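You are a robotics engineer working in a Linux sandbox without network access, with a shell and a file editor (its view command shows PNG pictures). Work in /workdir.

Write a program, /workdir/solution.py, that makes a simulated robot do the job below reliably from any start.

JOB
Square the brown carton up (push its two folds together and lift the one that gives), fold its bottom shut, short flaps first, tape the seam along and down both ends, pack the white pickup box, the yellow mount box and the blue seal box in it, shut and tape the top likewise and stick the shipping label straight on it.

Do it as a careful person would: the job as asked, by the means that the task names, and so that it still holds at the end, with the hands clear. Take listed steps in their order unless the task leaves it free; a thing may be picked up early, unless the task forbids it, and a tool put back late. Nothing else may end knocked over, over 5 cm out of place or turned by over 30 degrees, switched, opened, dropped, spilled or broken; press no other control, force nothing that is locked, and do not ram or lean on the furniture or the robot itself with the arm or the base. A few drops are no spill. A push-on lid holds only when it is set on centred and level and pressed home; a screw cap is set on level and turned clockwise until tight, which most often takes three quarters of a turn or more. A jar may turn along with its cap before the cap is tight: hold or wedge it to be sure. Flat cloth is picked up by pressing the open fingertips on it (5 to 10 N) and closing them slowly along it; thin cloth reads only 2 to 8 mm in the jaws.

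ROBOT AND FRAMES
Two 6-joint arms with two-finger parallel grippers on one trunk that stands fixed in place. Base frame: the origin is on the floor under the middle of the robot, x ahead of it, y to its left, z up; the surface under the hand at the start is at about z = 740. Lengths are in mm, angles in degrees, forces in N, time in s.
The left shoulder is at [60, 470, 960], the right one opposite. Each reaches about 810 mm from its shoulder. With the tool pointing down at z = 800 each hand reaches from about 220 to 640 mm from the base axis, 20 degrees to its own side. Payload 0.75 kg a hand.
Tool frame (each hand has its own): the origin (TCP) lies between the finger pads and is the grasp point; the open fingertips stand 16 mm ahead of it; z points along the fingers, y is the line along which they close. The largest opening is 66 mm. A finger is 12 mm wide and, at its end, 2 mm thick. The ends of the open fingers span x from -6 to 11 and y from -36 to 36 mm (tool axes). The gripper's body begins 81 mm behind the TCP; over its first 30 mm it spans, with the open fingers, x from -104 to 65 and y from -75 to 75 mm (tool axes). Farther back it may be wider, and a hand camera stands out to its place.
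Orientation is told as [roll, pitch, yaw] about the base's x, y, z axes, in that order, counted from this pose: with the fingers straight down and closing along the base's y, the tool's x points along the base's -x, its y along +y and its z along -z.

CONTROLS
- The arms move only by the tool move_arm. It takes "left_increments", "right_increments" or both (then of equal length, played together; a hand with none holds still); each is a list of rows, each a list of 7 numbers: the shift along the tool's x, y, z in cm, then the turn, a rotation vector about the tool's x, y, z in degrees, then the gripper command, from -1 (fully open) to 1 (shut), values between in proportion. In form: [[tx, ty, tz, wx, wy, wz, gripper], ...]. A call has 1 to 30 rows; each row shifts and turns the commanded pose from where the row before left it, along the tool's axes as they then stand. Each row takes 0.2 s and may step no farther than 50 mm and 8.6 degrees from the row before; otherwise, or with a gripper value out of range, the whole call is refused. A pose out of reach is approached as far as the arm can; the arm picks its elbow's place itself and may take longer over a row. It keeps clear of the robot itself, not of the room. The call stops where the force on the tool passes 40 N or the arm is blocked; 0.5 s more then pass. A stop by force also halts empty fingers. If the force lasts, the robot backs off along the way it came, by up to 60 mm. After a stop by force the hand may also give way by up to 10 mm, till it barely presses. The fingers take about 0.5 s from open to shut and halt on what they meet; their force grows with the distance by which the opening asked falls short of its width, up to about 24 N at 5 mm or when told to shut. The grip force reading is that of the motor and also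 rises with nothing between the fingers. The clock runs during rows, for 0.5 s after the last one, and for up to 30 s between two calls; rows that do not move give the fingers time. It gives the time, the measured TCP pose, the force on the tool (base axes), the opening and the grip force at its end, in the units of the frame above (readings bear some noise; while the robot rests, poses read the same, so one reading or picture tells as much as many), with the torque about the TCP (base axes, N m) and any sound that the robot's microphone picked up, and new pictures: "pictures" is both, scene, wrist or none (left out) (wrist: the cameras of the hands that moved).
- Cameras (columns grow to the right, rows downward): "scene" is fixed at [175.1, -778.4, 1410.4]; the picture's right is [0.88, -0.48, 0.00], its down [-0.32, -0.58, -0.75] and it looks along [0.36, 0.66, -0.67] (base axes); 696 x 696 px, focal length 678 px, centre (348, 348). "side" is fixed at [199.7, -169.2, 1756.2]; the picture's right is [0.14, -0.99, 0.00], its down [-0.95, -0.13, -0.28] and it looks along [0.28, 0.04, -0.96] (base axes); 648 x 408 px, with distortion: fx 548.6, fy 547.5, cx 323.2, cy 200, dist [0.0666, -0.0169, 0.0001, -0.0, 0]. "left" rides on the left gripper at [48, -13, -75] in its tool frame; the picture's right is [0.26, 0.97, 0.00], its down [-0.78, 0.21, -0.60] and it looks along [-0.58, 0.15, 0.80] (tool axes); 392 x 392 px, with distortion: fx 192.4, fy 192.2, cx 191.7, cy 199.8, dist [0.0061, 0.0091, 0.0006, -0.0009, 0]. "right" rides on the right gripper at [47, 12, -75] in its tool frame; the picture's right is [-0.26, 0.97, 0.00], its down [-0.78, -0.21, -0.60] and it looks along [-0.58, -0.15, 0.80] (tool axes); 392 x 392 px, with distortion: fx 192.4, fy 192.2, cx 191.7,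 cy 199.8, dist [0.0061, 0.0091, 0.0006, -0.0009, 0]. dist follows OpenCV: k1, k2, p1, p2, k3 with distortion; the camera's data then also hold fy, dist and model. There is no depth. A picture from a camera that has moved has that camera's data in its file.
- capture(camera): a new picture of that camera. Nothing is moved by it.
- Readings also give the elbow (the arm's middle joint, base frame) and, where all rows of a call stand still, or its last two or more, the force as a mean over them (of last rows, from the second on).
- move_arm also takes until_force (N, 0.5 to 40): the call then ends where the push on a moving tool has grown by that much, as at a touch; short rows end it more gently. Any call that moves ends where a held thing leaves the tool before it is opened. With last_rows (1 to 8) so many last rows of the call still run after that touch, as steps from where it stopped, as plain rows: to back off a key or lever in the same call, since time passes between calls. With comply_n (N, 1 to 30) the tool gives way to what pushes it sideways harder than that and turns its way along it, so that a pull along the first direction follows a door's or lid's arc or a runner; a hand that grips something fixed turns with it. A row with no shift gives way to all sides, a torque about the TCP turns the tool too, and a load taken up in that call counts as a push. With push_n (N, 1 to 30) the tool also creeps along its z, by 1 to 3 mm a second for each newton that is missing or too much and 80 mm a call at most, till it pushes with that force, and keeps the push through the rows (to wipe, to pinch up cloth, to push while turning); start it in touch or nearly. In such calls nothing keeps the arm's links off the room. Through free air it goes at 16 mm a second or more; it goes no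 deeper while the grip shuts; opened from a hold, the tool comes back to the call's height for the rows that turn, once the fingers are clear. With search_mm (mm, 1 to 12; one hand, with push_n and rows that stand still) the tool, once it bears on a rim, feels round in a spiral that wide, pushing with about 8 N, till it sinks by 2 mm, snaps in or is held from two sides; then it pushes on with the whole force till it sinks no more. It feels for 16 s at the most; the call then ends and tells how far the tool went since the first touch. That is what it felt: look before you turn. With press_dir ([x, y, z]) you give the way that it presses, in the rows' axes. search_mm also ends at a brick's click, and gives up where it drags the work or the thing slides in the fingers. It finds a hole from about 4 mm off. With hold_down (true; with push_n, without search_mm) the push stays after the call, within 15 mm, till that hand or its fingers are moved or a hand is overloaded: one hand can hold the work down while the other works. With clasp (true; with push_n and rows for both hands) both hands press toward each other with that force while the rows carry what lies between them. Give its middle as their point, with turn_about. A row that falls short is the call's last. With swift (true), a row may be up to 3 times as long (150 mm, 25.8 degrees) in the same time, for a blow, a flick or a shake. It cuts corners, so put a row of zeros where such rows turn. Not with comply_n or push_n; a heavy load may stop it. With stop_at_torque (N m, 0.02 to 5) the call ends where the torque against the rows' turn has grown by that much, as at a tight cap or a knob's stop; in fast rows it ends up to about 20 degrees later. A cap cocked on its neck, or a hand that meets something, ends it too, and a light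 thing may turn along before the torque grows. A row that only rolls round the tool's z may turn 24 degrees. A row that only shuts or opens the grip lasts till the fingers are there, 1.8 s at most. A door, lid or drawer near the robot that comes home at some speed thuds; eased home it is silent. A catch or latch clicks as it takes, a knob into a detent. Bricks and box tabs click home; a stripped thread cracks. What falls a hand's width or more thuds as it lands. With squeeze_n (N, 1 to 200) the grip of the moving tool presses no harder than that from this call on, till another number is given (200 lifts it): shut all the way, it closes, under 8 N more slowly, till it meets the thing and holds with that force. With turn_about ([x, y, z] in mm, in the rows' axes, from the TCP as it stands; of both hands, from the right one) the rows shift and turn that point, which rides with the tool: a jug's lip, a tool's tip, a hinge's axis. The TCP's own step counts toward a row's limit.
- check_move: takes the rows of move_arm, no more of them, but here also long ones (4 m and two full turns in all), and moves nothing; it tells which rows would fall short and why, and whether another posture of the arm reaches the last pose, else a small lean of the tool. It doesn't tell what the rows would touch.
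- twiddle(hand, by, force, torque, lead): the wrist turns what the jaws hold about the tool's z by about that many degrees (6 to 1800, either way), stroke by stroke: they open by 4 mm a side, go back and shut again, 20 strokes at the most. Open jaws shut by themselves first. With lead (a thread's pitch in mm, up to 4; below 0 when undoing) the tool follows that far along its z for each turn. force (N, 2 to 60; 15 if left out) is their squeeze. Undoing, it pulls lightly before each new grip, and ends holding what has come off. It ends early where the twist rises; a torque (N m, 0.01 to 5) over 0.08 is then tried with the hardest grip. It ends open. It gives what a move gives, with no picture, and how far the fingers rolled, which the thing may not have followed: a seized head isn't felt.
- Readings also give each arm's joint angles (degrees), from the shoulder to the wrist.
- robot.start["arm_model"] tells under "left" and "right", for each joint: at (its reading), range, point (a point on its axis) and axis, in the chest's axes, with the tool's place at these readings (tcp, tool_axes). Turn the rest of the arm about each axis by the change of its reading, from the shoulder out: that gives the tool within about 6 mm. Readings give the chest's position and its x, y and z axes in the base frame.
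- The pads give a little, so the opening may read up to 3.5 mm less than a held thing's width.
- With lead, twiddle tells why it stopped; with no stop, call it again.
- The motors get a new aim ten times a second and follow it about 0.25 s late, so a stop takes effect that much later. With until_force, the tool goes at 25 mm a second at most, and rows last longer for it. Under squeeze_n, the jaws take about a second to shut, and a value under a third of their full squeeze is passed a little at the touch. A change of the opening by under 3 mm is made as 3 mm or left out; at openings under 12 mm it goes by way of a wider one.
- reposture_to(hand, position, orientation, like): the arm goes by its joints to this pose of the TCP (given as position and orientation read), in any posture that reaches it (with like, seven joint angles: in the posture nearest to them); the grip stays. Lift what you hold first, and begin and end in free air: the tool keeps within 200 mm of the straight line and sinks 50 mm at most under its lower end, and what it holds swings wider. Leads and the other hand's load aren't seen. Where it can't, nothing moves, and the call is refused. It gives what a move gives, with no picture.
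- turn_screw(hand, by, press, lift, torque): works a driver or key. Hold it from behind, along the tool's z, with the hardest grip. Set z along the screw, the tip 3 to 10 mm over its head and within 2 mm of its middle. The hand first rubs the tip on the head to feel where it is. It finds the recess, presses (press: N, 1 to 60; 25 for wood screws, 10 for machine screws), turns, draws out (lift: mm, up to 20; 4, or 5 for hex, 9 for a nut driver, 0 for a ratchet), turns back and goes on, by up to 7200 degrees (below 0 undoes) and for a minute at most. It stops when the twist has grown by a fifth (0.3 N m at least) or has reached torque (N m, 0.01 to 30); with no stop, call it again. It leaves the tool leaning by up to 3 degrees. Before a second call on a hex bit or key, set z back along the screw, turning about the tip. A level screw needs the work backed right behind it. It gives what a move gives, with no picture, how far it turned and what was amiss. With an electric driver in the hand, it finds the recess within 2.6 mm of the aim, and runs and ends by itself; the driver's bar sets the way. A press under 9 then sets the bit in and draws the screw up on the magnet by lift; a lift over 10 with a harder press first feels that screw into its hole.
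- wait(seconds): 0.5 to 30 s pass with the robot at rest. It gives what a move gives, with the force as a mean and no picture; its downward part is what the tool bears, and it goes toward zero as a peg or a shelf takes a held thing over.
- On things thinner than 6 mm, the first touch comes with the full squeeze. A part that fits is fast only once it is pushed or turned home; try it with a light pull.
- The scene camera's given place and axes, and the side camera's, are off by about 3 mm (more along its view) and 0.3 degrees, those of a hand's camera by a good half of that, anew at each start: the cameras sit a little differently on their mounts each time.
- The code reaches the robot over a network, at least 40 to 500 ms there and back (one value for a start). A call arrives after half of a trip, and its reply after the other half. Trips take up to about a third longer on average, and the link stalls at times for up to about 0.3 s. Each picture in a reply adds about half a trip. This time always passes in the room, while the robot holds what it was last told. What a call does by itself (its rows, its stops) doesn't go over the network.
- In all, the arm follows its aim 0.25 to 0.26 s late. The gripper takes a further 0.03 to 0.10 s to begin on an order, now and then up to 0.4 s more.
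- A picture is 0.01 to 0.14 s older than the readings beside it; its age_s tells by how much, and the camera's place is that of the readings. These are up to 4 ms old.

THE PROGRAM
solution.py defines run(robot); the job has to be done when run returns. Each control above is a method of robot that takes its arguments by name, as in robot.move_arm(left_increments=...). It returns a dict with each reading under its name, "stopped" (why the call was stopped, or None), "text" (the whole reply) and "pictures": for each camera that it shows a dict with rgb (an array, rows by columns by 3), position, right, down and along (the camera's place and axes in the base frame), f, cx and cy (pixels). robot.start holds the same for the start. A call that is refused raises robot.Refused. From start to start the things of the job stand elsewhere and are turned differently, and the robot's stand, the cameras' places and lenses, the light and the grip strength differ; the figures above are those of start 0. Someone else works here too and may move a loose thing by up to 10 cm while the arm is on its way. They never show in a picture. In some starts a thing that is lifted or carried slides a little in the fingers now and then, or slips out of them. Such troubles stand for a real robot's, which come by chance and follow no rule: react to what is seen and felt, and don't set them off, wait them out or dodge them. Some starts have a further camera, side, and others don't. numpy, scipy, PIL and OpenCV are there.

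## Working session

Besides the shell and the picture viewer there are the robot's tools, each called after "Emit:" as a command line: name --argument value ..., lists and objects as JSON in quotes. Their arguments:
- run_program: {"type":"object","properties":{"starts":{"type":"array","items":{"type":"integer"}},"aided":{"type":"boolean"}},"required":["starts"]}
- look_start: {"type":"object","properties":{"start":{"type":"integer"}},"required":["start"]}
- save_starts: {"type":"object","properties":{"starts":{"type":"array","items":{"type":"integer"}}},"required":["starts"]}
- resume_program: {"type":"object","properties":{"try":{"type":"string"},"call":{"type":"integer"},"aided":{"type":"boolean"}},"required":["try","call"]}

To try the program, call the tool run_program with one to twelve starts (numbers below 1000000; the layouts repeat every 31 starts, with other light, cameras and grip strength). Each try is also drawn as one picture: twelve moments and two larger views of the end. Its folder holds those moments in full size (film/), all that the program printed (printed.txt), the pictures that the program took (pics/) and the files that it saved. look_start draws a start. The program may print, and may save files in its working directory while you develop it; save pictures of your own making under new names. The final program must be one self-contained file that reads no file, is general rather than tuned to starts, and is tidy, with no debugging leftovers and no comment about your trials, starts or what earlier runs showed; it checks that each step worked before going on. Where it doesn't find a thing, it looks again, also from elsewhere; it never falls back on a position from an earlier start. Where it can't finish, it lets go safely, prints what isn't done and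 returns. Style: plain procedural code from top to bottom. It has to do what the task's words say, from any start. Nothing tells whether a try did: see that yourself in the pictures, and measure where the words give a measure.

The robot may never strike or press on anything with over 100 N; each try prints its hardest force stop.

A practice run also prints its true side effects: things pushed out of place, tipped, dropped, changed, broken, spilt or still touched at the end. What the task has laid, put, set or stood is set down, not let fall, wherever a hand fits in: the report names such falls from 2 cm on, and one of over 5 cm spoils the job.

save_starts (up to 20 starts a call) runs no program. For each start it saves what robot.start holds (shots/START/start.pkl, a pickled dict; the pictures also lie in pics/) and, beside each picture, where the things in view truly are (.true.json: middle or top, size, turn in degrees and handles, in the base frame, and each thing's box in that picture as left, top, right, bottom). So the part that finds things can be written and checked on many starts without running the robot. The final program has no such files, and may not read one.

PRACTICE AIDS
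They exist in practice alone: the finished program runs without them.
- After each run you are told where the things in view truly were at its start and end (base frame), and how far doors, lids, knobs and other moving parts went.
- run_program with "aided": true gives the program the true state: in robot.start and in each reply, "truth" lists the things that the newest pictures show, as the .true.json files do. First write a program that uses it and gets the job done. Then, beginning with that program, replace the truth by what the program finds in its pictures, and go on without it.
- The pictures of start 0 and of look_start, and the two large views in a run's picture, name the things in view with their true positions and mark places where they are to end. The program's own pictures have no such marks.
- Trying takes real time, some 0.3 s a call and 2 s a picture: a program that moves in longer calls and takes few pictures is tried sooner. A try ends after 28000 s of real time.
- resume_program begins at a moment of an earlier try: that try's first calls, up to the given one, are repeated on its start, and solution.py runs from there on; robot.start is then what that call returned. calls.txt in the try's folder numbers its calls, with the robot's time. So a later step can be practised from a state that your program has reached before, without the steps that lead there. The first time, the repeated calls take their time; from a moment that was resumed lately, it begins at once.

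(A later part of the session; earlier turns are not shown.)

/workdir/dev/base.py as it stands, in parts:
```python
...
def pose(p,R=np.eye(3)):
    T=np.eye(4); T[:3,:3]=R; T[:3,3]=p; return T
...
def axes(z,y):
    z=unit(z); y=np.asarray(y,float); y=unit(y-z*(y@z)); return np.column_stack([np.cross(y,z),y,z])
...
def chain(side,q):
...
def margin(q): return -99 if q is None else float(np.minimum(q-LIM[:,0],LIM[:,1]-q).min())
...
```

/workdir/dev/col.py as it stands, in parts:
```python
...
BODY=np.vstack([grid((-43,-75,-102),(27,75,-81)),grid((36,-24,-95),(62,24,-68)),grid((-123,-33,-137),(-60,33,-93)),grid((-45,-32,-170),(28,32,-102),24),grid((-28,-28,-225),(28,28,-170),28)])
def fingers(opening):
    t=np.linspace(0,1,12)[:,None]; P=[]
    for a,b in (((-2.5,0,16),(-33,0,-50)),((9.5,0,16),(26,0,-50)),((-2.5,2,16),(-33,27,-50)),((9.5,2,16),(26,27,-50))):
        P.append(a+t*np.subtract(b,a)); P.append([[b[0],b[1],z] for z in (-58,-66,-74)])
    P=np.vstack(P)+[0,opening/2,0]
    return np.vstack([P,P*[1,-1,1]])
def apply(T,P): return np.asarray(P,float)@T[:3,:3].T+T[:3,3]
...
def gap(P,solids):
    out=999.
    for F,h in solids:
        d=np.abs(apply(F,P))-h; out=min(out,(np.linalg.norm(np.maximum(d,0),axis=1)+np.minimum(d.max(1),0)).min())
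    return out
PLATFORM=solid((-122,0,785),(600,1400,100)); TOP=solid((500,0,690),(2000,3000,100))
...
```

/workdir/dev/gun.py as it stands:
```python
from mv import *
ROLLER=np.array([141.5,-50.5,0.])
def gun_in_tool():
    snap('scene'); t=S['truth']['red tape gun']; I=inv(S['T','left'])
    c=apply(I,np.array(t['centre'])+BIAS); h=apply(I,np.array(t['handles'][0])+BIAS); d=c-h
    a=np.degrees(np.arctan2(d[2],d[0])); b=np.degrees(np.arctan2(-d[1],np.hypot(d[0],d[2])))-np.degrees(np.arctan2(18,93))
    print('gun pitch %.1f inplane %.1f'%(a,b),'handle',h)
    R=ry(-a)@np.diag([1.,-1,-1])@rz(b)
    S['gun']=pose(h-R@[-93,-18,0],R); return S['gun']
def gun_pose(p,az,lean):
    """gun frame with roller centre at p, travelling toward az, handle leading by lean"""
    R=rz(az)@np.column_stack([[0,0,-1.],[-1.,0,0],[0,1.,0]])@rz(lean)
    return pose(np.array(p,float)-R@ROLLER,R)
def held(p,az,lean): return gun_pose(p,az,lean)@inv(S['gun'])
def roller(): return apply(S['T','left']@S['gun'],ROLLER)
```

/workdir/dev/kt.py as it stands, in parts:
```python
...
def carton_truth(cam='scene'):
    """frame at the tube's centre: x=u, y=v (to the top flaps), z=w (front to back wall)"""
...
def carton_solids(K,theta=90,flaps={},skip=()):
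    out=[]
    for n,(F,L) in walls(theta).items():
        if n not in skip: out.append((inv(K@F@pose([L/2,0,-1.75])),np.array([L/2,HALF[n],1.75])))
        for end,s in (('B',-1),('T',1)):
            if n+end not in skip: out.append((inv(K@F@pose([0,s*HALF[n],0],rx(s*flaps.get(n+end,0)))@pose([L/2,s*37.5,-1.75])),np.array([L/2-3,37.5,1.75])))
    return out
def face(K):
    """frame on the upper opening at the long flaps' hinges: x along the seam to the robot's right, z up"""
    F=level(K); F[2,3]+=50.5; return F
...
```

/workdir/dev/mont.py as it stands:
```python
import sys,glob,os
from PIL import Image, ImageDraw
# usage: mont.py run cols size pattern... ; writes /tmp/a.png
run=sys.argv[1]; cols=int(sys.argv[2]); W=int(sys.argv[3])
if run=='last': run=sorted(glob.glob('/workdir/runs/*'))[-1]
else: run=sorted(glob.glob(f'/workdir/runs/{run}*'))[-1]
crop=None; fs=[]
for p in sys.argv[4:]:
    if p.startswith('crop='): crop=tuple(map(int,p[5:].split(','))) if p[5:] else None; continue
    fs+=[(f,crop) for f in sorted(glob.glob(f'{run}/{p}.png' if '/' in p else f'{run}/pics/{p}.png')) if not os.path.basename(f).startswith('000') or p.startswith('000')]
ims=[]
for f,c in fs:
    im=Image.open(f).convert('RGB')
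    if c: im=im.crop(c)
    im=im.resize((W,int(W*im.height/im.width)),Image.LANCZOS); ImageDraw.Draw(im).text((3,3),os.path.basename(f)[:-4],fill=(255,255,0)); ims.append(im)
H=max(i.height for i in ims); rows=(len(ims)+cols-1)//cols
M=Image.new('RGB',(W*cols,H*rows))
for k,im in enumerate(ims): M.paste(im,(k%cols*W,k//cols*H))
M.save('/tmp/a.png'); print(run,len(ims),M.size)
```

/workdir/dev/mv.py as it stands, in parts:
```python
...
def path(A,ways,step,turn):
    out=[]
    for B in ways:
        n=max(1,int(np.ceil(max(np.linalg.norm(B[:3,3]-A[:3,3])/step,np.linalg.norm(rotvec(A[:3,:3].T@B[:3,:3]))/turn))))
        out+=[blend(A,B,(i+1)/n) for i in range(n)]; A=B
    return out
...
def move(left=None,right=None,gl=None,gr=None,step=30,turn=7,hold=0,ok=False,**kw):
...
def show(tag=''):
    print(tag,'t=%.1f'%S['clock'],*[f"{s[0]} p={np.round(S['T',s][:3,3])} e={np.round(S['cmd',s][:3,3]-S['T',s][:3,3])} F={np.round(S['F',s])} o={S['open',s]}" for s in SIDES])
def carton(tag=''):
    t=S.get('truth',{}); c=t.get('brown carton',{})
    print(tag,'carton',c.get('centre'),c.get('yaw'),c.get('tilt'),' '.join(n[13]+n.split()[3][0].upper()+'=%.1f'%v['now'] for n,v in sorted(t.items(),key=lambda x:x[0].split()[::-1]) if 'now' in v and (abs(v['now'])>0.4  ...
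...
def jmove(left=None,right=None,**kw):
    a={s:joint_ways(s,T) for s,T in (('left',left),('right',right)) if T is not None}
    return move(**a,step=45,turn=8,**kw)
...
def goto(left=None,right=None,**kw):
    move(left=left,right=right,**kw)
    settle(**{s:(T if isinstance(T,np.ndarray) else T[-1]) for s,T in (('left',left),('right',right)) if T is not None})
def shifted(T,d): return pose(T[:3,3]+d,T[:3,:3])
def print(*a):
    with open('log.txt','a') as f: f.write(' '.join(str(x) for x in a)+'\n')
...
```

```bash
cd /workdir; dev/l; python3 dev/mont.py last 4 300 crop=200,100,620,520 '*scene'
```

```text
/workdir/runs/040_start10
K [374.5   1.4 866.3] u [-0.03, -1.0, -0.0] v [-0.0, 0.0, -1.0] res 0.5 theta 84.1
near t=137.6 l p=[381. 141. 980.] e=[ 2. -4.  4.] F=[-7.  3. -1.] o=0.0 r p=[ 374. -138.  979.] e=[-2.  1. -3.] F=[-2. -1.  2.] o=0.0
45 t=140.4 l p=[390.  97. 969.] e=[ -9. -12.  -0.] F=[-7. 12.  1.] o=0.0 r p=[383. -91. 972.] e=[-7.  9. -3.] F=[ -8. -11.   1.] o=0.0
K [379.    1.8 866.3] u [0.0, -1.0, 0.0] v [-0.0, -0.0, -1.0] res 0.5 theta 83.3
 carton [305.0, 7.0, 866.0] -90.0 90 bB=-1.6 fB=-1.1 lB=30.5 rB=33.9 bT=2.1 lT=1.3 lW=83.3 rW=83.3 back [457.0, -10.0, 866.0]
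K [376.    1.8 866.3] u [0.02, -1.0, -0.0] v [0.0, 0.0, -1.0] res 0.5 theta 82.2
  back carton [302.0, 7.0, 866.0] -89.0 90 bB=-1.5 fB=-1.1 lB=12.0 rB=14.0 lT=1.3 lW=82.2 rW=82.2 back [454.0, -10.0, 866.0]
75 t=145.7 l p=[389.  75. 954.] e=[-9. -9. -8.] F=[-4.  9.  7.] o=0.0 r p=[384. -70. 954.] e=[-7.  6. -8.] F=[ -9. -13.   4.] o=0.0
K [380.2   1.4 866.3] u [0.02, -1.0, -0.0] v [0.0, 0.0, -1.0] res 0.5 theta 84.0
 carton [306.0, 4.0, 866.0] -89.0 90 bB=-6.9 fB=-5.7 lB=59.0 rB=62.4 bT=3.1 lT=1.3 lW=84.0 rW=84.0 back [459.0, -8.0, 866.0]
K [373.9   3.1 866.3] u [0.03, -1.0, 0.0] v [0.0, -0.0, -1.0] res 0.6 theta 85.4
  back carton [299.0, 4.0, 866.0] -89.0 90 bB=-1.5 fB=-1.5 lB=31.8 rB=31.1 bT=0.7 lT=1.3 lW=85.4 rW=85.4 back [453.0, -4.0, 866.0]
95 t=150.8 l p=[386.  69. 932.] e=[-6. -6. -5.] F=[-4.  7.  6.] o=0.0 r p=[380. -63. 934.] e=[-3.  3. -6.] F=[-4. -6.  3.] o=0.0
K [377.    2.4 866.3] u [0.02, -1.0, 0.0] v [0.0, 0.0, -1.0] res 0.5 theta 87.4
 carton [302.0, 1.0, 866.0] -89.0 90 bB=-1.5 fB=-1.5 lB=85.8 rB=85.6 bT=1.7 lT=1.3 lW=87.4 rW=87.4 back [456.0, -3.0, 866.0]
K [375.    2.4 866.3] u [0.03, -1.0, -0.0] v [0.0, 0.0, -1.0] res 0.5 theta 86.7
  back carton [300.0, 1.0, 866.0] -88.0 90 bB=-1.5 fB=-1.5 lB=54.8 rB=52.3 bT=0.5 lT=1.3 lW=86.7 rW=86.7 back [454.0, -3.0, 866.0]
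110 t=155.7 l p=[386.  69. 919.] e=[-6. -4. -6.] F=[2. 1. 7.] o=0.0 r p=[381. -60. 924.] e=[ -5.  -2. -10.] F=[2. 1. 8.] o=0.0
K [378.5   3.2 866.3] u [0.02, -1.0, -0.0] v [0.0, 0.0, -1.0] res 0.5 theta 87.4
 carton [304.0, 1.0, 866.0] -89.0 90 bB=-1.5 fB=-1.5 lB=101.3 rB=96.1 bT=2.0 lT=1.3 lW=87.4 rW=87.4 back [457.0, -2.0, 866.0]
K [373.8   2.4 866.3] u [0.02, -1.0, 0.0] v [0.0, -0.0, -1.0] res 0.6 theta 87.2
  back carton [299.0, 1.0, 866.0] -89.0 90 bB=-1.5 fB=-1.5 lB=70.9 rB=67.9 bT=1.0 lT=1.3 lW=87.2 rW=87.2 back [453.0, -3.0, 866.0]
125 t=160.4 l p=[380.  70. 906.] e=[-0.  0. -6.] F=[ 1. -1.  7.] o=0.0 r p=[378. -63. 911.] e=[ -2.  -5. -11.] F=[2. 3. 7.] o=0.0
K [374.3   2.4 866.3] u [0.03, -1.0, -0.0] v [0.0, 0.0, -1.0] res 0.6 theta 87.4
 carton [299.0, 0.0, 866.0] -89.0 90 bB=-1.5 fB=-1.5 lB=115.7 rB=109.6 bT=0.9 lT=1.3 lW=87.4 rW=87.4 back [453.0, -2.0, 866.0]
K [372.    2.4 866.3] u [0.03, -1.0, -0.0] v [0.0, 0.0, -1.0] res 0.5 theta 87.4
  back carton [297.0, 0.0, 866.0] -88.0 90 bB=-1.5 fB=-1.5 lB=88.7 rB=86.2 bT=0.5 lT=1.3 lW=87.4 rW=87.4 back [451.0, -2.0, 866.0]
K [372.    2.4 866.3] u [0.03, -1.0, -0.0] v [0.0, 0.0, -1.0] res 0.5 theta 87.4
end carton [297.0, 0.0, 866.0] -88.0 90 bB=-1.5 fB=-1.5 lB=59.4 rB=56.4 bT=0.5 lT=1.3 lW=87.4 rW=87.4 back [451.0, -2.0, 866.0]
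/workdir/runs/040_start10 13 (1200, 1200)
```

```bash
cd /workdir
cat >> dev/kt.py <<'E'
def long_point(sy,x,a,r=58,off=0):
    a=np.radians(a); return np.array([x,sy*75,0])+r*np.array([0,-sy*np.sin(a),np.cos(a)])+(4.5+off)*np.array([0,sy*np.cos(a),np.sin(a)])
def upper(side,T,opening,skip=14):
    P=np.vstack([BODY,fingers(opening)]); return apply(T,P[P[:,2]<16-skip])
def arm_pts(side,q):
    T,p,a=chain(side,q); return np.linspace(p[2],p[3],10)
def orient(side,tips,solids,opening=0,pref=None,at=(3.5,0,16),tilts=range(0,75,10),skip=14,others=None,cap=12):
    """one orientation for all tip places; solids: one list per place"""
    best=[]
    for tilt in tilts:
        for az in (range(0,360,20) if tilt else [0]):
            for roll in range(0,360,30):
                R=rz(az)@ry(-tilt)@DOWN@rz(roll); Ts=[pose(p-R@at,R) for p in tips]; qs=[]
                for T in Ts:
                    q=ik(side,T,qs[-1] if qs else None); qs.append(q)
                    if margin(q)<8 or abs(q[4])<12: break
                else:
                    c=min(gap(upper(side,T,opening,skip),[*s,PLATFORM]) for T,s in zip(Ts,solids))
                    best.append((min(c,cap)+min(min(map(margin,qs)),30)/10+(pref(R) if pref else 0),c,tilt,az,roll,R))
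    best.sort(key=lambda b:-b[0]); print(side,'orient',np.round(best[0][:5],1)); return best[0][5]
def hands_gap(A,B,oa=0,ob=0):
    from scipy.spatial import cKDTree
    return cKDTree(apply(A,np.vstack([BODY,fingers(oa)]))).query(apply(B,np.vstack([BODY,fingers(ob)])))[0].min()
E
tail -1 runs/040_start10/calls.txt
cat > solution.py <<'E'
import sys; sys.path.insert(0,'/workdir/dev')
from kt import *
S['resume']='040'
@guard
def run(robot):
    K=carton_truth() if 'dry' not in os.getcwd() else pose([372,2.4,866.3],rz(-88.5)@rx(-90)); F=face(K); SY={'left':-1,'right':1}; R={}
    pt=lambda s,a,**k:apply(F,long_point(SY[s],SG[s]*12,a,**k))
    for s in SIDES:
        R[s]=orient(s,[pt(s,a) for a in (0,45,90)],[carton_solids(K,88,{'frontB':a,'backB':a,'leftB':88,'rightB':88}) for a in (0,45,90)],pref=lambda R:-SG[s]*8*R[:,2]@F[:3,0],cap=4,tilts=(40,50))
    P=lambda a,**k:{s:pose(pt(s,a,**k)-R[s]@[3.5,0,16],R[s]) for s in SIDES}
    print([round(hands_gap(*P(a).values())) for a in (0,45,90)])
    jmove(**{s:shifted(T,[0,0,40]) for s,T in P(0,off=22).items()},gl=1,gr=1); goto(**P(0,off=15)); show('near')
    a0=0
    for top in (12,25,40,60,80,95):
        W=[P(a) for a in np.linspace(a0,top,4)]; a0=top
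        move(**{s:[w[s] for w in W] for s in SIDES},step=10); show(top); carton_truth(); carton()
    move(**{s:shifted(T,[0,0,-8]) for s,T in P(95).items()}); show('press'); carton_truth(); carton()
    W=[P(a) for a in (70,50,30)]
    move(**{s:[w[s] for w in W] for s in SIDES},step=10); carton_truth(); carton('back')
E
python3 dev/dry.py 040 -1; head -5 /tmp/dry/log.txt
```

```text
103 163.4 s capture
DRY ok 25 s
left orient [ 12.   3.  50. 260. 270.]
right orient [ 11.4   4.2  40.   60.  240. ]
[40, 33, 26]
near t=11.0 l p=[283.  23. 985.] e=[ 3. -2. 13.] F=[0 0 0] o=0.0 r p=[458. -16. 986.] e=[ 3. -1. 13.] F=[0 0 0] o=0.0
12 t=13.0 l p=[307.  26. 971.] e=[ 3. -2. 14.] F=[0 0 0] o=0.0 r p=[428. -15. 973.] e=[ 3. -1. 13.] F=[0 0 0] o=0.0
```

Emit:
resume_program --try "040_start10" --call 103 --aided true

```text
start 10: the program ran to its end; ended at 182 s after 14 calls; force stops 1, the hardest at 40 N; side effects: pack carton back bottom is still touched; pack carton front bottom is still touched; picture: runs/041_start10/film.png
truly, at the start (base frame, mm): white pickup box middle [309.0, -508.0, 757.0], turned -71.0 degrees; brown carton inside top [344.0, -109.0, 818.0], turned -87.0 degrees; yellow mount box middle [366.0, 218.0, 760.0], turned 34.0 degrees; blue seal box middle [341.0, 96.0, 755.0], turned -35.0 degrees; shipping label middle [568.0, -398.0, 815.0], turned -95.0 degrees; brown carton left bottom flap middle [302.0, -76.0, 748.0], turned to 0.0 degrees (shut 90.0, open 0.0); brown carton left wall middle [387.0, -72.0, 748.0], turned to 2.0 degrees (shut 90.0, open 0.0); brown carton front bottom flap middle [300.0, -111.0, 742.0], turned to 0.0 degrees (shut 90.0, open 0.0); brown carton left top flap middle [471.0,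 -67.0, 748.0], turned to 0.0 degrees (shut 90.0, open 0.0); brown carton front top flap middle [477.0, -102.0, 742.0], turned to 0.0 degrees (shut 90.0, open 0.0); brown carton back wall middle [396.0, -256.0, 751.0], turned to 178.0 degrees (shut 90.0, open 0.0); brown carton back bottom flap middle [307.0, -261.0, 751.0], turned to 0.0 degrees (shut 90.0, open 0.0); brown carton back top flap middle [484.0, -252.0, 751.0], turned to 0.0 degrees (shut 90.0, open 0.0); label feeder middle [594.0, -400.0, 777.0], turned -95.0 degrees; red tape gun middle [549.0, 230.0, 769.0], turned -78.0 degrees
truly, at the end (base frame, mm): brown carton middle [303.0, -23.0, 866.0], turned -95.0 degrees; white pickup box middle [309.0, -508.0, 757.0], turned -71.0 degrees; brown carton inside top [380.0, -30.0, 911.0], turned -95.0 degrees; yellow mount box middle [366.0, 218.0, 760.0], turned 34.0 degrees; blue seal box middle [297.0, 326.0, 755.0], turned -35.0 degrees; shipping label middle [568.0, -398.0, 815.0], turned -95.0 degrees; brown carton front bottom flap middle [306.0, -23.0, 955.0], turned to 4.0 degrees (shut 90.0, open 0.0); brown carton back bottom flap middle [454.0, -36.0, 955.0], turned to 3.9 degrees (shut 90.0, open 0.0); brown carton left bottom flap middle [387.0, 49.0, 933.0], turned to 59.3 degrees (shut 90.0, open 0.0); brown carton right bottom flap middle [373.0, -109.0, 934.0], turned to 56.4 degrees (shut 90.0, open 0.0); brown carton back wall middle [457.0, -36.0, 866.0], turned to 90.0 degrees (shut 90.0, open 0.0); brown carton left wall middle [390.0, 82.0, 866.0], turned to 90.0 degrees (shut 90.0, open 0.0); brown carton right wall middle [370.0, -141.0, 866.0], turned to 90.0 degrees (shut 90.0, open 0.0); brown carton front top flap middle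 [303.0, -23.0, 778.0], turned to 0.0 degrees (shut 90.0, open 0.0); brown carton back top flap middle [456.0, -36.0, 778.0], turned to 0.4 degrees (shut 90.0, open 0.0); brown carton left top flap middle [390.0, 81.0, 782.0], turned to 1.3 degrees (shut 90.0, open 0.0)
truly, parts that move: brown carton left bottom flap turns from 90 (shut) to 0 (open) degrees: 0 at the start, -0.2 to 115.7 on the way, 59.3 at the end; brown carton left wall turns from 90 (shut) to 0 (open) degrees: 2 at the start, 2 to 90 on the way, 90 at the end; brown carton front bottom flap turns from 90 (shut) to 0 (open) degrees: 0 at the start, -5.7 to 4.9 on the way, 4 at the end; brown carton left top flap turns from 90 (shut) to 0 (open) degrees: 0 at the start, 0 to 1.3 on the way, 1.3 at the end; brown carton front top flap turns from 90 (shut) to 0 (open) degrees: 0 at the start, 0 to 2.6 on the way, 0 at the end; brown carton back wall turns from 90 (shut) to 0 (open) degrees: 178 at the start, 90 to 178 on the way, 90 at the end; brown carton back bottom flap turns from 90 (shut) to 0 (open) degrees: 0 at the start, -6.9 to 5 on the way, 3.9 at the end; brown carton back top flap turns from 90 (shut) to 0 (open) degrees: 0 at the start, -1.4 to 3.1 on the way, 0.4 at the end
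```

```bash
cd /workdir; dev/l; python3 dev/mont.py last 4 350 crop=200,100,620,520 '*scene'
```

```text
/workdir/runs/041_start10
K [372.    2.4 866.3] u [0.03, -1.0, -0.0] v [0.0, 0.0, -1.0] res 0.5 theta 87.4
left orient [ 12.1   3.1  50.  260.  270. ]
right orient [ 11.4   4.2  40.   60.  240. ]
[40, 33, 26]
near t=175.2 l p=[287.  23. 996.] e=[-11.   2. -34.] F=[-1.  8. 24.] o=0.0 r p=[461. -15. 999.] e=[-14.  -1. -40.] F=[ 8.  7. 22.] o=0.0
12 t=177.2 l p=[290.  17. 996.] e=[ 20.   7. -12.] F=[-13.   9.  10.] o=0.0 r p=[452. -24. 999.] e=[-21.   7. -14.] F=[16. 11.  9.] o=0.0
K [372.5  -5.1 866.3] u [-0.02, -1.0, -0.0] v [-0.0, 0.0, -1.0] res 0.4 theta 89.9
 carton [298.0, -7.0, 866.0] -91.0 90 bB=4.7 fB=4.9 lB=59.4 rB=56.5 bT=-1.4 fT=2.6 lT=1.3 lW=89.9 rW=89.9 back [451.0, -10.0, 866.0]
25 t=178.6 l p=[293.  12. 997.] e=[ 30.  13. -15.] F=[-16.  11.  13.] o=0.0 r p=[ 453.  -33. 1000.] e=[-34.  17. -17.] F=[21. 10.  9.] o=0.0
K [374.3 -12.1 866.3] u [-0.05, -1.0, -0.0] v [0.0, 0.0, -1.0] res 0.5 theta 90.0
 carton [299.0, -12.0, 866.0] -93.0 90 bB=5.0 fB=4.7 lB=59.3 rB=56.6 bT=-1.1 fT=2.2 lT=1.3 lW=90.0 rW=90.0 back [453.0, -19.0, 866.0]
40 t=180.1 l p=[295.   7. 997.] e=[ 42.  18. -22.] F=[-22.  16.  18.] o=0.0 r p=[453. -42. 999.] e=[-48.  25. -24.] F=[23.  8. 13.] o=0.0
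K [375.3 -19.1 866.3] u [-0.07, -1.0, -0.0] v [0.0, 0.0, -1.0] res 0.4 theta 90.0
 carton [301.0, -17.0, 866.0] -94.0 90 bB=5.0 fB=4.8 lB=59.3 rB=56.6 bT=-0.8 fT=1.8 lT=1.3 lW=90.0 rW=90.0 back [454.0, -28.0, 866.0]
STOP stopped in row 4 (left hand): the force on the tool passed its limit at 40 N (the readings are from after the 
halt t=181.5 l p=[297.   1. 997.] e=[0. 0. 0.] F=[ 6. -8.  2.] o=0.0 r p=[ 455.  -50. 1001.] e=[0. 0. 0.] F=[-8. -8. -3.] o=0.0
/workdir/runs/041_start10 6 (1400, 700)
```

View /tmp/a.png

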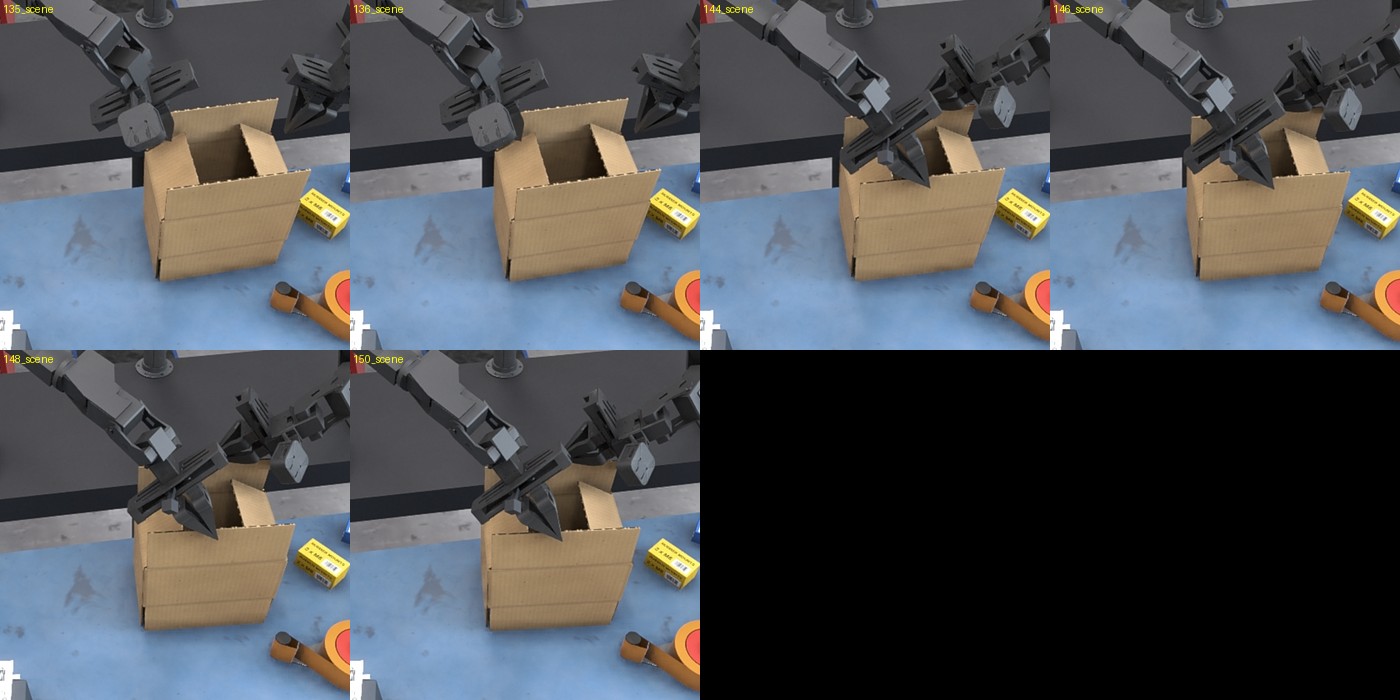

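```bash
cd /workdir
cat >> dev/kt.py <<'E'
def straddle(a,rho,yi,o,r=50,tilt=45,off=0,yaw=0,s=1,sy=1):
    """in the face frame: inner fingertip on the short flap at end s, outer finger outside the long flap on side sy"""
    t=np.radians(tilt); a=np.radians(a); R=rz(yaw*s*sy)@axes([-s*np.sin(t),0,-np.cos(t)],[0,-s,0])@rz(-rho*s*sy)
    p=np.array([s*110,sy*yi,-3.5])+r*np.array([-s*np.sin(a),0,np.cos(a)])+(4.5+off)*np.array([s*np.cos(a),0,np.sin(a)])
    return pose(p-R@[7,s*sy*(o/2+1),16],R)
E
cat > /tmp/t.py <<'E'
import sys; sys.path.insert(0,'/workdir/dev')
from kt import *
from builtins import print
K=pose([0,0,-50.5],rx(-90))
def sim(T,o,a,other=None):
    f=fingers(o); outer=apply(T,f[f[:,1]<0]); inner=apply(T,f[(f[:,1]>0)&(f[:,2]<8)]); body=apply(T,BODY)
    ang=0;rr=0
    y=75-outer[:,1]; z=outer[:,2]; r=np.hypot(y,z); m=(np.abs(outer[:,0])<107)&(r<75.1)&(z>0)&(r>4)
    if m.any():
        A=np.degrees(np.arctan2(y,z)+np.arcsin(3.5/np.maximum(r,4)))[m]; ang=max(0,A.max()); rr=r[m][A.argmax()]
    sol=carton_solids(K,90,{'backB':ang,'frontB':ang if other else 0,'rightB':a,'leftB':a},skip=('rightB',))
    back=carton_solids(K,90,{'backB':ang})[7:8]
    print('long %.0f r %.0f  outer %.0f inner %.0f body %.0f'%(ang,rr,gap(outer,back),gap(inner,sol),gap(body,sol)))
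for tilt in (45,55):
  print('tilt',tilt)
  for a in (0,30,60,90,100): print(a,end=' '); sim(straddle(a,0,24,66,tilt=tilt),66,a)
  for rho,yi,o in ((20,24,66),(40,24,66),(40,12,66),(50,10,66),(60,10,60),(60,0,55),(75,5,50),(90,5,45),(90,0,35)):
    print(rho,yi,o,end=' '); sim(straddle(98,rho,yi,o,tilt=tilt),o,98,True)
E
python3 /tmp/t.py
```

```text
tilt 45
0 long 0 r 0  outer 13 inner 50 body 86
30 long 0 r 69  outer 13 inner 50 body 62
60 long 0 r 71  outer 13 inner 43 body 42
90 long 0 r 72  outer 13 inner 27 body 30
100 long 0 r 75  outer 13 inner 20 body 21
20 24 66 long 3 r 71  outer 0 inner 16 body 20
40 24 66 long 18 r 30  outer 0 inner 14 body 15
40 12 66 long 37 r 35  outer 0 inner -1 body 18
50 10 66 long 45 r 45  outer 0 inner 1 body 18
60 10 60 long 55 r 55  outer 0 inner 0 body 23
60 0 55 long 63 r 64  outer 0 inner -1 body 26
75 5 50 long 68 r 73  outer 0 inner -1 body 31
90 5 45 long 71 r 73  outer 0 inner -2 body 36
90 0 35 long 78 r 75  outer 0 inner -2 body 39
tilt 55
0 long 0 r 0  outer 13 inner 51 body 90
30 long 0 r 74  outer 13 inner 49 body 67
60 long 0 r 75  outer 13 inner 39 body 47
90 long 0 r 73  outer 13 inner 20 body 23
100 long 0 r 74  outer 13 inner 12 body 14
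20 24 66 long 3 r 70  outer 0 inner 8 body 28
40 24 66 long 17 r 74  outer 0 inner 6 body 21
40 12 66 long 32 r 39  outer 0 inner 6 body 19
50 10 66 long 39 r 50  outer 0 inner 5 body 21
60 10 60 long 49 r 59  outer 0 inner 1 body 23
60 0 55 long 59 r 67  outer 0 inner -1 body 24
75 5 50 long 61 r 64  outer 0 inner -2 body 26
90 5 45 long 68 r 75  outer 0 inner -1 body 29
90 0 35 long 0 r 0  outer 56 inner 9 body 20
```

```bash
cd /workdir; cat > solution.py <<'E'
import sys; sys.path.insert(0,'/workdir/dev')
from kt import *
S['resume']='039'
@guard
def run(robot):
    K=carton_truth() if 'dry' not in os.getcwd() else pose([374,1.4,866.3],rz(-91.5)@rx(-90)); F=face(K)
    P=lambda a,rho=0,yi=24,o=66,**k:{s:F@straddle(a,rho,yi,o,tilt=48,s=SG[s],sy=SG[s],**k) for s in SIDES}
    seq=lambda W,**k:move(**{s:[w[s] for w in W] for s in SIDES},**k)
    def look(t): show(t); carton_truth(); carton()
    move(**{s:shifted(S['cmd',s],[-10,0,25]) for s in SIDES})
    jmove(**{s:shifted(T,[0,0,50]) for s,T in P(0,off=25).items()},gl=-1,gr=-1); goto(**P(0,off=15)); show('near')
    seq([P(a) for a in range(0,111,10)],step=12); look('short')
    for w in ((22,24),(45,22),(60,14)):
        seq([P(110,*w)],step=10); look(w)
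    move(**{s:[T@pose([0,0,-25]),T@pose([0,0,-75])] for s,T in P(100,55,18).items()},step=15); look('out')
E
python3 dev/dry.py 039 -1
```

```text
DRY ok 20 s
```

Emit:
resume_program --try "039_start10" --call 75 --aided true

```text
start 10: the program ran to its end; ended at 151 s after 16 calls; force stops 0; side effects: pack carton left bottom is still touched; pack carton back bottom is still touched; pack carton front bottom is still touched; pack carton does not stay where it was left; picture: runs/042_start10/film.png
truly, at the start (base frame, mm): white pickup box middle [309.0, -508.0, 757.0], turned -71.0 degrees; brown carton inside top [344.0, -109.0, 818.0], turned -87.0 degrees; yellow mount box middle [366.0, 218.0, 760.0], turned 34.0 degrees; blue seal box middle [341.0, 96.0, 755.0], turned -35.0 degrees; shipping label middle [568.0, -398.0, 815.0], turned -95.0 degrees; brown carton left bottom flap middle [302.0, -76.0, 748.0], turned to 0.0 degrees (shut 90.0, open 0.0); brown carton left wall middle [387.0, -72.0, 748.0], turned to 2.0 degrees (shut 90.0, open 0.0); brown carton front bottom flap middle [300.0, -111.0, 742.0], turned to 0.0 degrees (shut 90.0, open 0.0); brown carton left top flap middle [471.0, -67.0, 748.0], turned to 0.0 degrees (shut 90.0, open 0.0); brown carton front top flap middle [477.0, -102.0, 742.0], turned to 0.0 degrees (shut 90.0, open 0.0); brown carton back wall middle [396.0, -256.0, 751.0], turned to 178.0 degrees (shut 90.0, open 0.0); brown carton back bottom flap middle [307.0, -261.0, 751.0], turned to 0.0 degrees (shut 90.0, open 0.0); brown carton back top flap middle [484.0, -252.0, 751.0], turned to 0.0 degrees (shut 90.0, open 0.0); label feeder middle [594.0, -400.0, 777.0], turned -95.0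 degrees; red tape gun middle [549.0, 230.0, 769.0], turned -78.0 degrees
truly, at the end (base frame, mm): brown carton middle [298.0, -50.0, 956.0], turned -19.0 degrees; white pickup box middle [309.0, -508.0, 757.0], turned -71.0 degrees; brown carton inside top [334.0, 24.0, 986.0], turned -19.0 degrees; yellow mount box middle [366.0, 218.0, 760.0], turned 34.0 degrees; blue seal box middle [297.0, 326.0, 755.0], turned -35.0 degrees; shipping label middle [568.0, -398.0, 815.0], turned -95.0 degrees; brown carton back bottom flap middle [440.0, 50.0, 993.0], turned to -3.0 degrees (shut 90.0, open 0.0); brown carton right bottom flap middle [482.0, -35.0, 978.0], turned to 1.4 degrees (shut 90.0, open 0.0); brown carton front bottom flap middle [328.0, -46.0, 1039.0], turned to 0.5 degrees (shut 90.0, open 0.0); brown carton left bottom flap middle [283.0, 36.0, 1047.0], turned to 1.4 degrees (shut 90.0, open 0.0); brown carton back wall middle [409.0, 44.0, 910.0], turned to 124.7 degrees (shut 90.0, open 0.0); brown carton right wall middle [453.0, -39.0, 898.0], turned to 55.3 degrees (shut 90.0, open 0.0); brown carton left wall middle [254.0, 33.0, 968.0], turned to 55.3 degrees (shut 90.0, open 0.0); brown carton back top flap middle [379.0, 39.0, 827.0], turned to 1.4 degrees (shut 90.0, open 0.0); brown carton left top flap middle [225.0, 28.0, 888.0], turned to 1.5 degrees (shut 90.0, open 0.0); brown carton right top flap middle [424.0, -44.0, 818.0], turned to -1.4 degrees (shut 90.0, open 0.0)
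truly, parts that move: brown carton left bottom flap turns from 90 (shut) to 0 (open) degrees: 0 at the start, -1.3 to 1.6 on the way, 1.4 at the end; brown carton left wall turns from 90 (shut) to 0 (open) degrees: 2 at the start, 2 to 84.1 on the way, 55.3 at the end; brown carton front bottom flap turns from 90 (shut) to 0 (open) degrees: 0 at the start, -0.7 to 0.5 on the way, 0.5 at the end; brown carton left top flap turns from 90 (shut) to 0 (open) degrees: 0 at the start, 0 to 2.6 on the way, 1.5 at the end; brown carton front top flap turns from 90 (shut) to 0 (open) degrees: 0 at the start, -0.7 to 1.9 on the way, -0.7 at the end; brown carton back wall turns from 90 (shut) to 0 (open) degrees: 178 at the start, 95.9 to 178 on the way, 124.7 at the end; brown carton back bottom flap turns from 90 (shut) to 0 (open) degrees: 0 at the start, -10.1 to 0 on the way, -3 at the end; brown carton back top flap turns from 90 (shut) to 0 (open) degrees: 0 at the start, 0 to 3.6 on the way, 1.4 at the end
```

```bash
cd /workdir; dev/l; python3 dev/mont.py last 4 300 crop=200,100,620,520 '*scene'
```

```text
/workdir/runs/042_start10
K [374.5   1.4 866.3] u [-0.03, -1.0, -0.0] v [-0.0, 0.0, -1.0] res 0.5 theta 84.1
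near t=141.4 l p=[320. 140. 978.] e=[ 0. -2. -0.] F=[-1.  1.  2.] o=65.9 r p=[ 427. -138.  975.] e=[-1.  1. -1.] F=[-5. -3. -0.] o=65.9
short t=144.6 l p=[319.  70. 927.] e=[ -1.   1. -11.] F=[-1.  4. 11.] o=65.7 r p=[437. -71. 930.] e=[ -6.   2. -14.] F=[ 3. -1. 10.] o=65.9
K [378.8  -0.1 866.3] u [0.86, -0.51, 0.0] v [-0.0, -0.0, -1.0] res 0.5 theta 34.7
 carton [305.0, -11.0, 866.0] -30.0 90 bB=-0.8 fB=-0.7 lB=0.8 rB=0.9 fT=-0.7 lT=1.0 lW=34.7 rW=34.7 back [456.0, 4.0, 866.0]
(22, 24) t=146.0 l p=[321.  67. 924.] e=[ 2. -3.  2.] F=[-6.  6.  0.] o=65.9 r p=[428. -63. 927.] e=[-3.  3. -1.] F=[-3. -4.  1.] o=65.9
K [342.   -0.9 866.3] u [1.0, -0.07, 0.0] v [0.0, -0.0, -1.0] res 0.5 theta 42.3
 carton [285.0, -52.0, 866.0] -4.0 90 bB=-0.8 fB=-0.7 lB=1.3 rB=1.4 lT=1.0 lW=42.3 rW=42.3 back [403.0, 44.0, 866.0]
(45, 22) t=147.6 l p=[334.  58. 935.] e=[ 1. -2. -2.] F=[-5.  5.  2.] o=65.9 r p=[427. -63. 924.] e=[-13.   9.   9.] F=[13.  5. -4.] o=65.9
K [350.7  -6.7 876.4] u [0.99, -0.07, -0.09] v [-0.08, 0.09, -0.99] res 0.6 theta 38.2
 carton [290.0, -54.0, 877.0] -4.0 85 bB=-8.1 fB=-0.7 lB=-0.9 rB=2.4 bT=1.0 lT=2.5 lW=38.2 rW=38.2 back [415.0, 34.0, 875.0]
(60, 14) t=148.8 l p=[351.  51. 949.] e=[  0.   2. -14.] F=[-8.  8.  8.] o=65.9 r p=[423. -69. 927.] e=[-25.  18.   9.] F=[16.  2. -3.] o=65.9
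K [363.1  -6.5 892. ] u [0.98, 0.01, -0.18] v [-0.18, 0.07, -0.98] res 0.6 theta 30.6
 carton [302.0, -51.0, 901.0] 1.0 86 bB=-10.1 fB=-0.7 lB=-1.3 rB=5.9 bT=3.6 lT=2.4 rT=-1.4 lW=30.6 rW=30.6 back [428.0, 31.0, 883.0]
out t=150.9 l p=[346. 107. 987.] e=[-0.  2.  7.] F=[ 9. -7. -3.] o=65.9 r p=[ 406. -105.  988.] e=[-3. -1.  6.] F=[11.  6. -3.] o=65.9
K [351.5  -0.1 933. ] u [0.9, -0.31, -0.32] v [-0.35, -0.04, -0.94] res 0.4 theta 55.3
 carton [298.0, -51.0, 956.0] -19.0 99 bB=-3.4 fB=0.5 lB=1.4 rB=1.4 bT=1.4 lT=1.5 rT=-1.4 lW=55.3 rW=55.3 back [409.0, 44.0, 910.0]
/workdir/runs/042_start10 7 (1200, 600)
```

View /tmp/a.png

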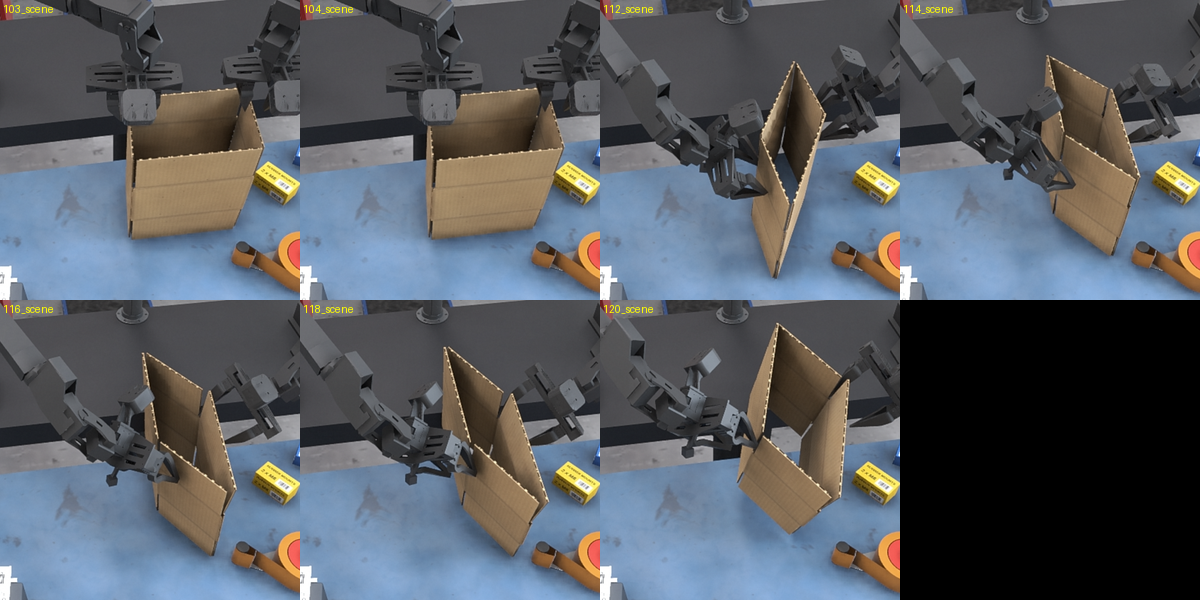

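```bash
cd /workdir
sed -i 's/sy=SG\[s\]/sy=1/' solution.py; python3 dev/dry.py 039 -1
```

```text
DRY ok 20 s
```

Emit:
resume_program --try "039_start10" --call 75 --aided true

```text
start 10: the program ran to its end; ended at 151 s after 16 calls; force stops 0; side effects: none; picture: runs/043_start10/film.png
truly, at the start (base frame, mm): white pickup box middle [309.0, -508.0, 757.0], turned -71.0 degrees; brown carton inside top [344.0, -109.0, 818.0], turned -87.0 degrees; yellow mount box middle [366.0, 218.0, 760.0], turned 34.0 degrees; blue seal box middle [341.0, 96.0, 755.0], turned -35.0 degrees; shipping label middle [568.0, -398.0, 815.0], turned -95.0 degrees; brown carton left bottom flap middle [302.0, -76.0, 748.0], turned to 0.0 degrees (shut 90.0, open 0.0); brown carton left wall middle [387.0, -72.0, 748.0], turned to 2.0 degrees (shut 90.0, open 0.0); brown carton front bottom flap middle [300.0, -111.0, 742.0], turned to 0.0 degrees (shut 90.0, open 0.0); brown carton left top flap middle [471.0, -67.0, 748.0], turned to 0.0 degrees (shut 90.0, open 0.0); brown carton front top flap middle [477.0, -102.0, 742.0], turned to 0.0 degrees (shut 90.0, open 0.0); brown carton back wall middle [396.0, -256.0, 751.0], turned to 178.0 degrees (shut 90.0, open 0.0); brown carton back bottom flap middle [307.0, -261.0, 751.0], turned to 0.0 degrees (shut 90.0, open 0.0); brown carton back top flap middle [484.0, -252.0, 751.0], turned to 0.0 degrees (shut 90.0, open 0.0); label feeder middle [594.0, -400.0, 777.0], turned -95.0 degrees; red tape gun middle [549.0, 230.0, 769.0], turned -78.0 degrees
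truly, at the end (base frame, mm): brown carton middle [269.0, 8.0, 866.0], turned -92.0 degrees; white pickup box middle [309.0, -508.0, 757.0], turned -71.0 degrees; brown carton inside top [346.0, 5.0, 911.0], turned -92.0 degrees; yellow mount box middle [366.0, 218.0, 760.0], turned 34.0 degrees; blue seal box middle [297.0, 326.0, 755.0], turned -35.0 degrees; shipping label middle [568.0, -398.0, 815.0], turned -95.0 degrees; brown carton left bottom flap middle [349.0, 85.0, 932.0], turned to 60.5 degrees (shut 90.0, open 0.0); brown carton right bottom flap middle [342.0, -73.0, 932.0], turned to 59.7 degrees (shut 90.0, open 0.0); brown carton back bottom flap middle [420.0, 4.0, 955.0], turned to 3.5 degrees (shut 90.0, open 0.0); brown carton left wall middle [350.0, 118.0, 866.0], turned to 90.7 degrees (shut 90.0, open 0.0); brown carton right wall middle [342.0, -106.0, 866.0], turned to 90.7 degrees (shut 90.0, open 0.0); brown carton back wall middle [423.0, 4.0, 866.0], turned to 89.3 degrees (shut 90.0, open 0.0); brown carton front bottom flap middle [268.0, 8.0, 955.0], turned to -1.4 degrees (shut 90.0, open 0.0); brown carton left top flap middle [350.0, 117.0, 782.0], turned to 1.3 degrees (shut 90.0, open 0.0); brown carton right top flap middle [342.0, -106.0, 782.0], turned to -0.0 degrees (shut 90.0, open 0.0); brown carton back top flap middle [423.0, 4.0, 778.0], turned to -0.6 degrees (shut 90.0, open 0.0)
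truly, parts that move: brown carton left bottom flap turns from 90 (shut) to 0 (open) degrees: 0 at the start, -0.2 to 112.9 on the way, 60.5 at the end; brown carton left wall turns from 90 (shut) to 0 (open) degrees: 2 at the start, 2 to 91 on the way, 90.7 at the end; brown carton front bottom flap turns from 90 (shut) to 0 (open) degrees: 0 at the start, -1.5 to 0.1 on the way, -1.4 at the end; brown carton left top flap turns from 90 (shut) to 0 (open) degrees: 0 at the start, 0 to 1.3 on the way, 1.3 at the end; brown carton front top flap turns from 90 (shut) to 0 (open) degrees: 0 at the start, 0 to 1.9 on the way, 1.9 at the end; brown carton back wall turns from 90 (shut) to 0 (open) degrees: 178 at the start, 89 to 178 on the way, 89.3 at the end; brown carton back bottom flap turns from 90 (shut) to 0 (open) degrees: 0 at the start, -1.4 to 16.5 on the way, 3.5 at the end; brown carton back top flap turns from 90 (shut) to 0 (open) degrees: 0 at the start, -1 to 2.2 on the way, -0.6 at the end
```

```bash
cd /workdir; dev/l; python3 dev/mont.py last 4 300 crop=200,100,620,520 '*scene'
```

```text
/workdir/runs/043_start10
K [374.5   1.4 866.3] u [-0.03, -1.0, -0.0] v [-0.0, 0.0, -1.0] res 0.5 theta 84.1
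near t=141.1 l p=[435. 136. 977.] e=[ 2. -3.  3.] F=[-8.  4.  0.] o=65.9 r p=[ 428. -136.  978.] e=[-2. -0. -6.] F=[ 1. -0.  4.] o=65.9
short t=144.3 l p=[433.  66. 924.] e=[ 2.  3. -7.] F=[ 1. -1.  7.] o=65.9 r p=[434. -68. 929.] e=[ -4.  -1. -13.] F=[2. 2. 7.] o=65.9
K [375.   -2.6 866.3] u [-0.03, -1.0, -0.0] v [0.0, 0.0, -1.0] res 0.5 theta 87.6
 carton [300.0, -1.0, 866.0] -91.0 90 bB=-1.4 fB=-1.5 lB=98.9 rB=93.9 bT=2.2 lT=1.3 lW=87.6 rW=87.6 back [454.0, -11.0, 866.0]
(22, 24) t=145.7 l p=[433.  66. 922.] e=[-4. -6.  3.] F=[0. 3. 1.] o=65.9 r p=[433. -69. 925.] e=[-8.  8.  0.] F=[-6. -7. -1.] o=65.9
K [376.7   0.4 866.8] u [-0.03, -1.0, -0.0] v [0.0, 0.0, -1.0] res 0.6 theta 89.8
 carton [302.0, -1.0, 866.0] -92.0 90 bB=2.9 fB=-1.5 lB=112.9 rB=110.2 bT=1.5 lT=1.3 lW=89.8 rW=89.8 back [455.0, -5.0, 867.0]
(45, 22) t=147.2 l p=[423.  56. 931.] e=[-6. -2.  2.] F=[ 8. -4.  4.] o=65.9 r p=[422. -57. 932.] e=[-8.  3.  1.] F=[11.  6.  1.] o=65.9
K [371.8   1.2 866.3] u [-0.06, -1.0, -0.0] v [0.0, 0.0, -1.0] res 0.6 theta 90.3
 carton [297.0, 2.0, 866.0] -94.0 90 bB=10.1 fB=-1.4 lB=109.1 rB=108.5 lT=1.3 lW=90.3 rW=90.3 back [450.0, -6.0, 866.0]
(60, 14) t=148.4 l p=[408.  54. 936.] e=[-7. -2.  0.] F=[ 9. -7.  4.] o=65.8 r p=[406. -52. 936.] e=[-9.  1. -1.] F=[11.  8.  2.] o=65.8
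K [354.5   3.4 866.3] u [-0.09, -1.0, 0.0] v [0.0, -0.0, -1.0] res 0.4 theta 91.0
 carton [280.0, 6.0, 866.0] -95.0 90 bB=16.5 fB=-1.4 lB=107.1 rB=106.6 bT=-1.0 lT=1.3 lW=91.0 rW=91.0 back [433.0, -6.0, 866.0]
out t=150.5 l p=[411. 105. 984.] e=[-2.  2.  9.] F=[ 9. -7. -1.] o=65.9 r p=[ 405. -104.  989.] e=[-2. -2.  5.] F=[10.  7. -2.] o=65.9
K [344.    9.4 866.3] u [-0.04, -1.0, 0.0] v [0.0, -0.0, -1.0] res 0.5 theta 90.7
 carton [269.0, 8.0, 866.0] -92.0 90 bB=3.5 fB=-1.4 lB=60.5 rB=59.7 bT=-0.6 lT=1.3 lW=90.7 rW=90.7 back [423.0, 4.0, 866.0]
/workdir/runs/043_start10 7 (1200, 600)
```

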